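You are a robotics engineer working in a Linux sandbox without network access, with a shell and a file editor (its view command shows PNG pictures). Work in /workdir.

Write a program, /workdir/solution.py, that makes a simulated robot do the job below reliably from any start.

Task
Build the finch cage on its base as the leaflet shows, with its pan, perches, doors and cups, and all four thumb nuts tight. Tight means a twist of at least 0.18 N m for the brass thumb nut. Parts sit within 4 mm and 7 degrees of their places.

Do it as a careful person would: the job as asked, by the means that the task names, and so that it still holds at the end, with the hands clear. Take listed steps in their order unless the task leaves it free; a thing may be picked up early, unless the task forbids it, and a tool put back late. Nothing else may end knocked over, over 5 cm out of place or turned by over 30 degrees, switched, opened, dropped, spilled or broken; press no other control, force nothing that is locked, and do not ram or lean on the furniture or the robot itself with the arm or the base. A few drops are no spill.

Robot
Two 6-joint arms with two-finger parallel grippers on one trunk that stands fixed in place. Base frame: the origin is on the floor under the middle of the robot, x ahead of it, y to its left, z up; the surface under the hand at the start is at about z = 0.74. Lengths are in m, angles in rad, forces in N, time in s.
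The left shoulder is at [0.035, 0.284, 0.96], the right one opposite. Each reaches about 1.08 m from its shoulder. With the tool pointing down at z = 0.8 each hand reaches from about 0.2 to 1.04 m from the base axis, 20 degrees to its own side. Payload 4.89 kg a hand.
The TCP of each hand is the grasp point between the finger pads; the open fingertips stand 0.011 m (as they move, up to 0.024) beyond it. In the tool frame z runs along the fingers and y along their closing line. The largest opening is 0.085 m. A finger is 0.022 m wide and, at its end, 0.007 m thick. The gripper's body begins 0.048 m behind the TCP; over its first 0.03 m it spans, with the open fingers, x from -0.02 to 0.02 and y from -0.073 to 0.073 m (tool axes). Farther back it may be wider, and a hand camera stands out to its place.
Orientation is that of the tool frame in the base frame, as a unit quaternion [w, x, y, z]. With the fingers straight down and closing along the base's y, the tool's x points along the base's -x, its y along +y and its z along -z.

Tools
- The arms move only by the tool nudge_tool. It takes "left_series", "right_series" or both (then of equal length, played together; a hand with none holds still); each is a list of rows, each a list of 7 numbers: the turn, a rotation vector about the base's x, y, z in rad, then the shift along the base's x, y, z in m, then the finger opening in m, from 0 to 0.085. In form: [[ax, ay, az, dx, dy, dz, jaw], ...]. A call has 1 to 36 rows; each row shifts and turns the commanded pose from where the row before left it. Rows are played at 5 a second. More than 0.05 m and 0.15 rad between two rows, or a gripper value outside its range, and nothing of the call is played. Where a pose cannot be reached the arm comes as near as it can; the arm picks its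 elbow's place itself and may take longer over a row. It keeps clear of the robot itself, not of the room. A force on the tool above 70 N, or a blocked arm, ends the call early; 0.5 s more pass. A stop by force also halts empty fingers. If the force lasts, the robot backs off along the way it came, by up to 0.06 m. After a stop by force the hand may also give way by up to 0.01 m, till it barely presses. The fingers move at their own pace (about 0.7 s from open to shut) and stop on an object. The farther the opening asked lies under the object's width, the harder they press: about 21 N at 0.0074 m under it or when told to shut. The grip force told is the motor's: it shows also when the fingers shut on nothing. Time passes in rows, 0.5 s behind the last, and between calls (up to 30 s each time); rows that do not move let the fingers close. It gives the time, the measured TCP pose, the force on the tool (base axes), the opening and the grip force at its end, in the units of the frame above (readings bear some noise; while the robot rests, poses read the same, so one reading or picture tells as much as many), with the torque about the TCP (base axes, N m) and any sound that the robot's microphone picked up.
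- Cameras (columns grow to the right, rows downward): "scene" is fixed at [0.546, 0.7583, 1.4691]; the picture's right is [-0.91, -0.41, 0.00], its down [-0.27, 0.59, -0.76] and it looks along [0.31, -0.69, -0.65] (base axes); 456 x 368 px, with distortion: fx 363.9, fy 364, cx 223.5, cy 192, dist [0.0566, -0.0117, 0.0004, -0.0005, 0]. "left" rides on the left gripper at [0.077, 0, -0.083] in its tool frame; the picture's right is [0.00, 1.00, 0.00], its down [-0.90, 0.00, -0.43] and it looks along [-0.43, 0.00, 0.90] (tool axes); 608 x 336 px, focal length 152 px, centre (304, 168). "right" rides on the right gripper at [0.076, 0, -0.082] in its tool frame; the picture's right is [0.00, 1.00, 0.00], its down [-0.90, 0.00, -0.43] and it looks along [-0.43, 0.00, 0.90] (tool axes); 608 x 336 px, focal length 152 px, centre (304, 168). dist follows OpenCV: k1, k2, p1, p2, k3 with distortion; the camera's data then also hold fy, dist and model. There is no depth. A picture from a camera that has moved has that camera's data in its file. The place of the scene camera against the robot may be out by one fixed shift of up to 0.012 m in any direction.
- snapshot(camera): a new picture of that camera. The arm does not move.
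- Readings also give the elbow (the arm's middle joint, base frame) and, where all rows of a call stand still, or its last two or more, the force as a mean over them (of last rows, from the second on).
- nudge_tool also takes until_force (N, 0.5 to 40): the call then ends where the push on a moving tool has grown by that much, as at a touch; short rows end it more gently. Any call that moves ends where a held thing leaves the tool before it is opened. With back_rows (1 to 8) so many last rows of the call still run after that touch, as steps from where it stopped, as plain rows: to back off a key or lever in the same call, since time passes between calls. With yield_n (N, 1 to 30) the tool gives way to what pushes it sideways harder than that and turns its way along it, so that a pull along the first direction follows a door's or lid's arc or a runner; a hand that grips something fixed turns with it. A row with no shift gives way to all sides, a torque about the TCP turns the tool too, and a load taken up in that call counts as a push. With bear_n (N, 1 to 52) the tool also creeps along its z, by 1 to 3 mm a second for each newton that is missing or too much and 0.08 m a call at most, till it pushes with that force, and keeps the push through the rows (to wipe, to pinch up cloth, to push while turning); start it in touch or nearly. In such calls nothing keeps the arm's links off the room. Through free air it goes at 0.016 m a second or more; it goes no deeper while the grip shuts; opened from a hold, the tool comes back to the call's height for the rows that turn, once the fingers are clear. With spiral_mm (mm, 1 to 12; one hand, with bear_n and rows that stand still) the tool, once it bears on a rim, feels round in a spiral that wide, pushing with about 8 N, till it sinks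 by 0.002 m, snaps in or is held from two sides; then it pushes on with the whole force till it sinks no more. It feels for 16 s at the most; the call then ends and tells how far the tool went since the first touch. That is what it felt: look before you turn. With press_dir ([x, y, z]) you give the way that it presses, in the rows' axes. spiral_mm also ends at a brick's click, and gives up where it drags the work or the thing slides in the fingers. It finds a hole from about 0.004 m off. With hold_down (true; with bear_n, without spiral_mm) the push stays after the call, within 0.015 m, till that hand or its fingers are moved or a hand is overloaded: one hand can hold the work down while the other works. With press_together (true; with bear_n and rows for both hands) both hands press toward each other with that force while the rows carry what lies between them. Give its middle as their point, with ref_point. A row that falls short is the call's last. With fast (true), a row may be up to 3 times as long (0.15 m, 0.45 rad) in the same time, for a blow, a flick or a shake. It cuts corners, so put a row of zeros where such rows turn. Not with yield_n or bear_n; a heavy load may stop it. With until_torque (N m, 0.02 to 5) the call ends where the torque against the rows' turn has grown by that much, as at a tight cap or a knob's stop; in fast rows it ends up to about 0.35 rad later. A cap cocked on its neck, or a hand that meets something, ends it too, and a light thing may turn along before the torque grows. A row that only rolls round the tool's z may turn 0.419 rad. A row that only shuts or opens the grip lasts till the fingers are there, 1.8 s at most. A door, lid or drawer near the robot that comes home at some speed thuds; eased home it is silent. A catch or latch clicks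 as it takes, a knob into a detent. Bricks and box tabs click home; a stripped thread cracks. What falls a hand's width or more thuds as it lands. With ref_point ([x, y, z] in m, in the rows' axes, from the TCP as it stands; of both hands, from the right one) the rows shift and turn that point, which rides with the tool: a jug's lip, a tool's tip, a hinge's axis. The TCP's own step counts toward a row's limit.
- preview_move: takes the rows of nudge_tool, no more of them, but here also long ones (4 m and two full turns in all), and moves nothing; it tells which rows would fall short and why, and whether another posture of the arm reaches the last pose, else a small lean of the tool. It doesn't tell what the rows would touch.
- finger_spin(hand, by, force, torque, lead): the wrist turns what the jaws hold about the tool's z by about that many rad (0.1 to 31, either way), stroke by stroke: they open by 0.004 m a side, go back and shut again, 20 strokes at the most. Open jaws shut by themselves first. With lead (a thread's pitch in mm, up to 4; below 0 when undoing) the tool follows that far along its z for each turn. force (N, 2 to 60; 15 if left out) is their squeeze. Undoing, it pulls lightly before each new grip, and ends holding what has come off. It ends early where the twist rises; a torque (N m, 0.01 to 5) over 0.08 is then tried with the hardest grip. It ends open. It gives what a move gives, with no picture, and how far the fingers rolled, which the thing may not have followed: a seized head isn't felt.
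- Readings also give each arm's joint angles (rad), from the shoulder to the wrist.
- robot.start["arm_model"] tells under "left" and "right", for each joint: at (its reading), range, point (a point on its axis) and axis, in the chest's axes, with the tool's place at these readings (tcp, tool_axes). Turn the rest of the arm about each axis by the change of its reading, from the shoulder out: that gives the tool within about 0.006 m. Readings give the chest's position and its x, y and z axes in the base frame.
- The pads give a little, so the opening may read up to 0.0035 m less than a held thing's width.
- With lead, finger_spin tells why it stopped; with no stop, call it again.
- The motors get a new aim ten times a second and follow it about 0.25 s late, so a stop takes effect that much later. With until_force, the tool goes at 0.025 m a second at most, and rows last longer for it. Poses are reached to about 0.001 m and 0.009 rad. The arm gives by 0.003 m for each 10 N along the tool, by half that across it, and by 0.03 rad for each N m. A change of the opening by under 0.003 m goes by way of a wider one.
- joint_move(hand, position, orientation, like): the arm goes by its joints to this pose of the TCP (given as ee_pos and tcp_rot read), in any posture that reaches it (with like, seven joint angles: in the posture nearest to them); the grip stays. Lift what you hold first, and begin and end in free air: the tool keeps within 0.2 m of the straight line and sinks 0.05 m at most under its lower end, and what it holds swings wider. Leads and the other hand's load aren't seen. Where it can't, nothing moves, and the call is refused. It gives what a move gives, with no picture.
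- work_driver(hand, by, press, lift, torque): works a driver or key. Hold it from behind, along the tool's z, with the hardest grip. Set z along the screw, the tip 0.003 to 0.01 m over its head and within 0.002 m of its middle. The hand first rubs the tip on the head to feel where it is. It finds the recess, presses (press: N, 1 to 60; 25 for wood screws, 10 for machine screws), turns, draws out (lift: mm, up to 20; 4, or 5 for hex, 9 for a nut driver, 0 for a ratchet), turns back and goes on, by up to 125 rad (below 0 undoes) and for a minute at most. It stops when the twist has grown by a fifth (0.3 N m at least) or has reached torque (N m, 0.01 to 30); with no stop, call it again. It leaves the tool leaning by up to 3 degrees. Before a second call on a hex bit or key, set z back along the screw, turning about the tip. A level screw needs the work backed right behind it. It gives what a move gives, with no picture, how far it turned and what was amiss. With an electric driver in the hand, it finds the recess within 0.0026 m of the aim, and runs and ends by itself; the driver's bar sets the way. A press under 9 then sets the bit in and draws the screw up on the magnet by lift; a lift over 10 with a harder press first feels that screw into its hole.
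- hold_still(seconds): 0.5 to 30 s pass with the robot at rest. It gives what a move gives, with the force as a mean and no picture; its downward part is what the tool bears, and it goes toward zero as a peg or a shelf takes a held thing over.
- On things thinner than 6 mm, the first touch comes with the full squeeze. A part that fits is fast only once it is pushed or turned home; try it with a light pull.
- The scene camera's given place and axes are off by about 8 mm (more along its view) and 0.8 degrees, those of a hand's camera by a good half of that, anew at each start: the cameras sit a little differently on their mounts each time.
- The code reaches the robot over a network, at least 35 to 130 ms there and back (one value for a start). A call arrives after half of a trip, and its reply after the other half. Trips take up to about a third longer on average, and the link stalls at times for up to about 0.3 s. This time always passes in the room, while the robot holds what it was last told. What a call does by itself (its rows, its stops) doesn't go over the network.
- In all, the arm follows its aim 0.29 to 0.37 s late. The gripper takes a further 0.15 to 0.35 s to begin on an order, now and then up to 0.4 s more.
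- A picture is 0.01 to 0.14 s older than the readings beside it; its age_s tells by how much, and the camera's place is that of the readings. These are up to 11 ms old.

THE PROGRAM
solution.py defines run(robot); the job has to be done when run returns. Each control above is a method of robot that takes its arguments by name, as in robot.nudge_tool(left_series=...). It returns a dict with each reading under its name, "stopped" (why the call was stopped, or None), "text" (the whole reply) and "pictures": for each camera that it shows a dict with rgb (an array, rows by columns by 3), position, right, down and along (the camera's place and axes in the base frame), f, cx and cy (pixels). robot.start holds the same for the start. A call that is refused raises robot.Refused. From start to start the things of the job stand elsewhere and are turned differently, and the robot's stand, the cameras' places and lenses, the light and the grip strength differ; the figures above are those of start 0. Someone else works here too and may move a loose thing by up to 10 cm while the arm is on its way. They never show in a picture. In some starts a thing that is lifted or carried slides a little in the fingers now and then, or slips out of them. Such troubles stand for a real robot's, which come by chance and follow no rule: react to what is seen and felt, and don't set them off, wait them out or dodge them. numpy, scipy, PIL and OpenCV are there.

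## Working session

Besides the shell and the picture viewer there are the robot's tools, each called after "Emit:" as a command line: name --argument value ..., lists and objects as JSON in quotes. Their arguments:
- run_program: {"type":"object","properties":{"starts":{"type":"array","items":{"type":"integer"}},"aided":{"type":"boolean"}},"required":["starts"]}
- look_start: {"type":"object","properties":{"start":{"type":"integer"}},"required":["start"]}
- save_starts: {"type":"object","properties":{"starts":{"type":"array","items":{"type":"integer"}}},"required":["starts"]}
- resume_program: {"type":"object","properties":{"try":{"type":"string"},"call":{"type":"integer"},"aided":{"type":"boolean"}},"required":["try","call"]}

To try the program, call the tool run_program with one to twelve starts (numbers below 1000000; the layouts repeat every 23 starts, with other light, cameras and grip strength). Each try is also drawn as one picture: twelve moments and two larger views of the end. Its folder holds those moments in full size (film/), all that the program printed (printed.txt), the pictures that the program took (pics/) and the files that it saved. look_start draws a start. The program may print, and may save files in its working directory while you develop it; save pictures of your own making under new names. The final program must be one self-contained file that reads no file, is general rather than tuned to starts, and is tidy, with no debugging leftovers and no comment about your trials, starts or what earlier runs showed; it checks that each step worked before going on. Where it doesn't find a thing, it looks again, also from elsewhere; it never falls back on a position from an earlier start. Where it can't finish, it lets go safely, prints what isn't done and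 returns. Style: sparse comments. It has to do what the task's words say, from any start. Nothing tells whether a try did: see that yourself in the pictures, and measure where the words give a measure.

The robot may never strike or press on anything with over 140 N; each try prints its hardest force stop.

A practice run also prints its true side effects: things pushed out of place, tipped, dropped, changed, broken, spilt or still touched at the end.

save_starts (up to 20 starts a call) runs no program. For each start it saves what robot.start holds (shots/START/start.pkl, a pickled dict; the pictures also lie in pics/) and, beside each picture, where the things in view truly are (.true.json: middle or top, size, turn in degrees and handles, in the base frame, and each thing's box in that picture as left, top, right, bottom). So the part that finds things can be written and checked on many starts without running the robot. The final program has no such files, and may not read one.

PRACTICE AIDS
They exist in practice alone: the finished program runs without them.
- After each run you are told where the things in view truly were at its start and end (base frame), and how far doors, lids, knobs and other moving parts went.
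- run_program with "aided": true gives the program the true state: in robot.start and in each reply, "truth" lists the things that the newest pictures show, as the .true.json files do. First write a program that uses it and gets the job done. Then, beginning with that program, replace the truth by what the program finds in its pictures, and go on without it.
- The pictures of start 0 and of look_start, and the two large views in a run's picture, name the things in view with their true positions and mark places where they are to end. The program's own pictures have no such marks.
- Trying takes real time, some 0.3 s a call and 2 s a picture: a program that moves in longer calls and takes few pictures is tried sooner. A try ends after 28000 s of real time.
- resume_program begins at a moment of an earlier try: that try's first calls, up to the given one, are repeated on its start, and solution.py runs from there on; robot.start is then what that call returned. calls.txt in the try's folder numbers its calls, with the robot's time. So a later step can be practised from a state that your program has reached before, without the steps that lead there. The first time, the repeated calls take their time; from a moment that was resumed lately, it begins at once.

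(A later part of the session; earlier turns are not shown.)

View /workdir/runs/035_start502/film.png

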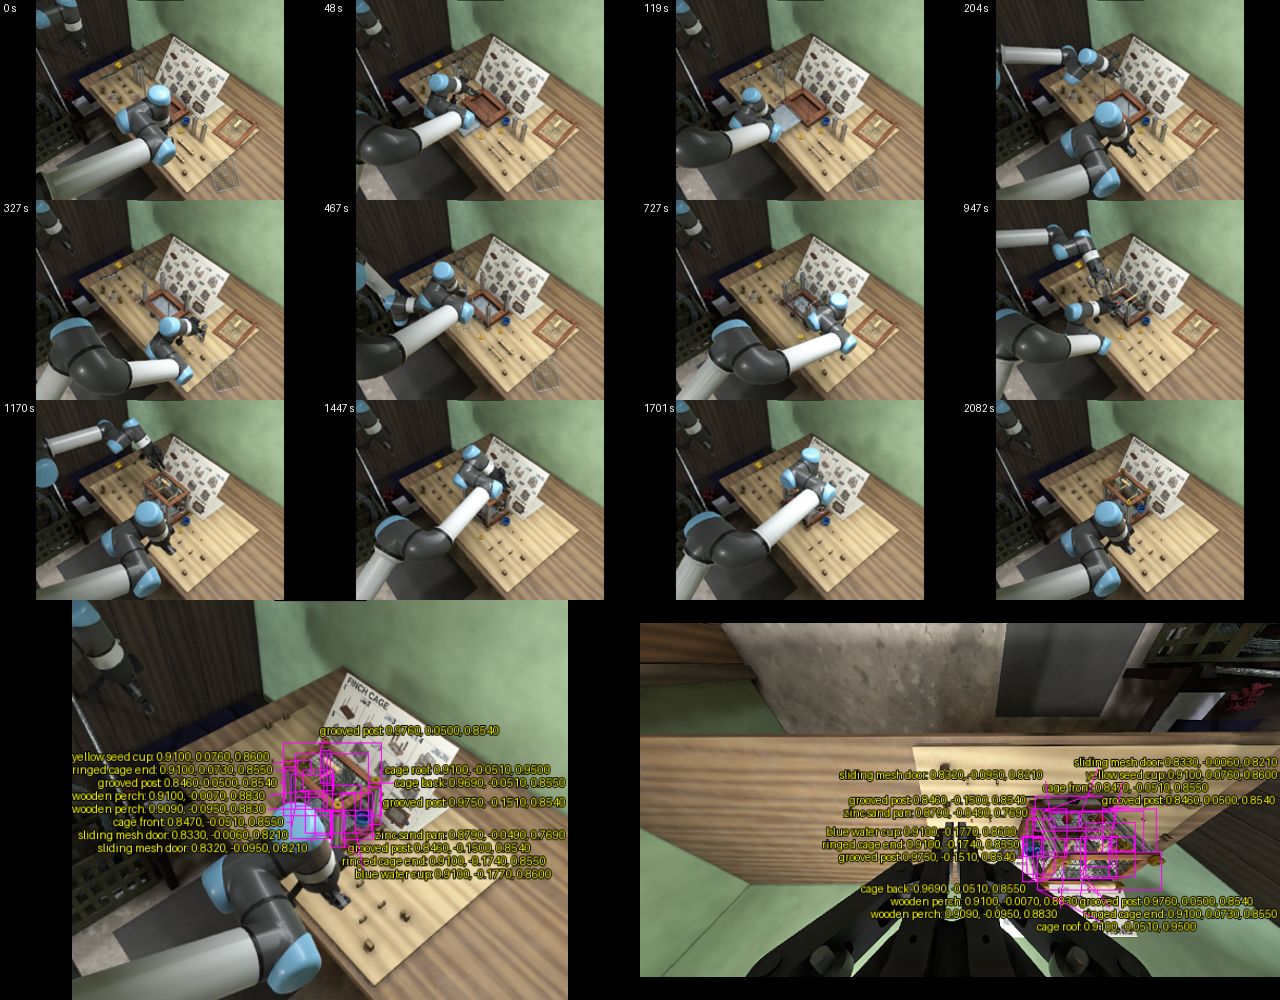

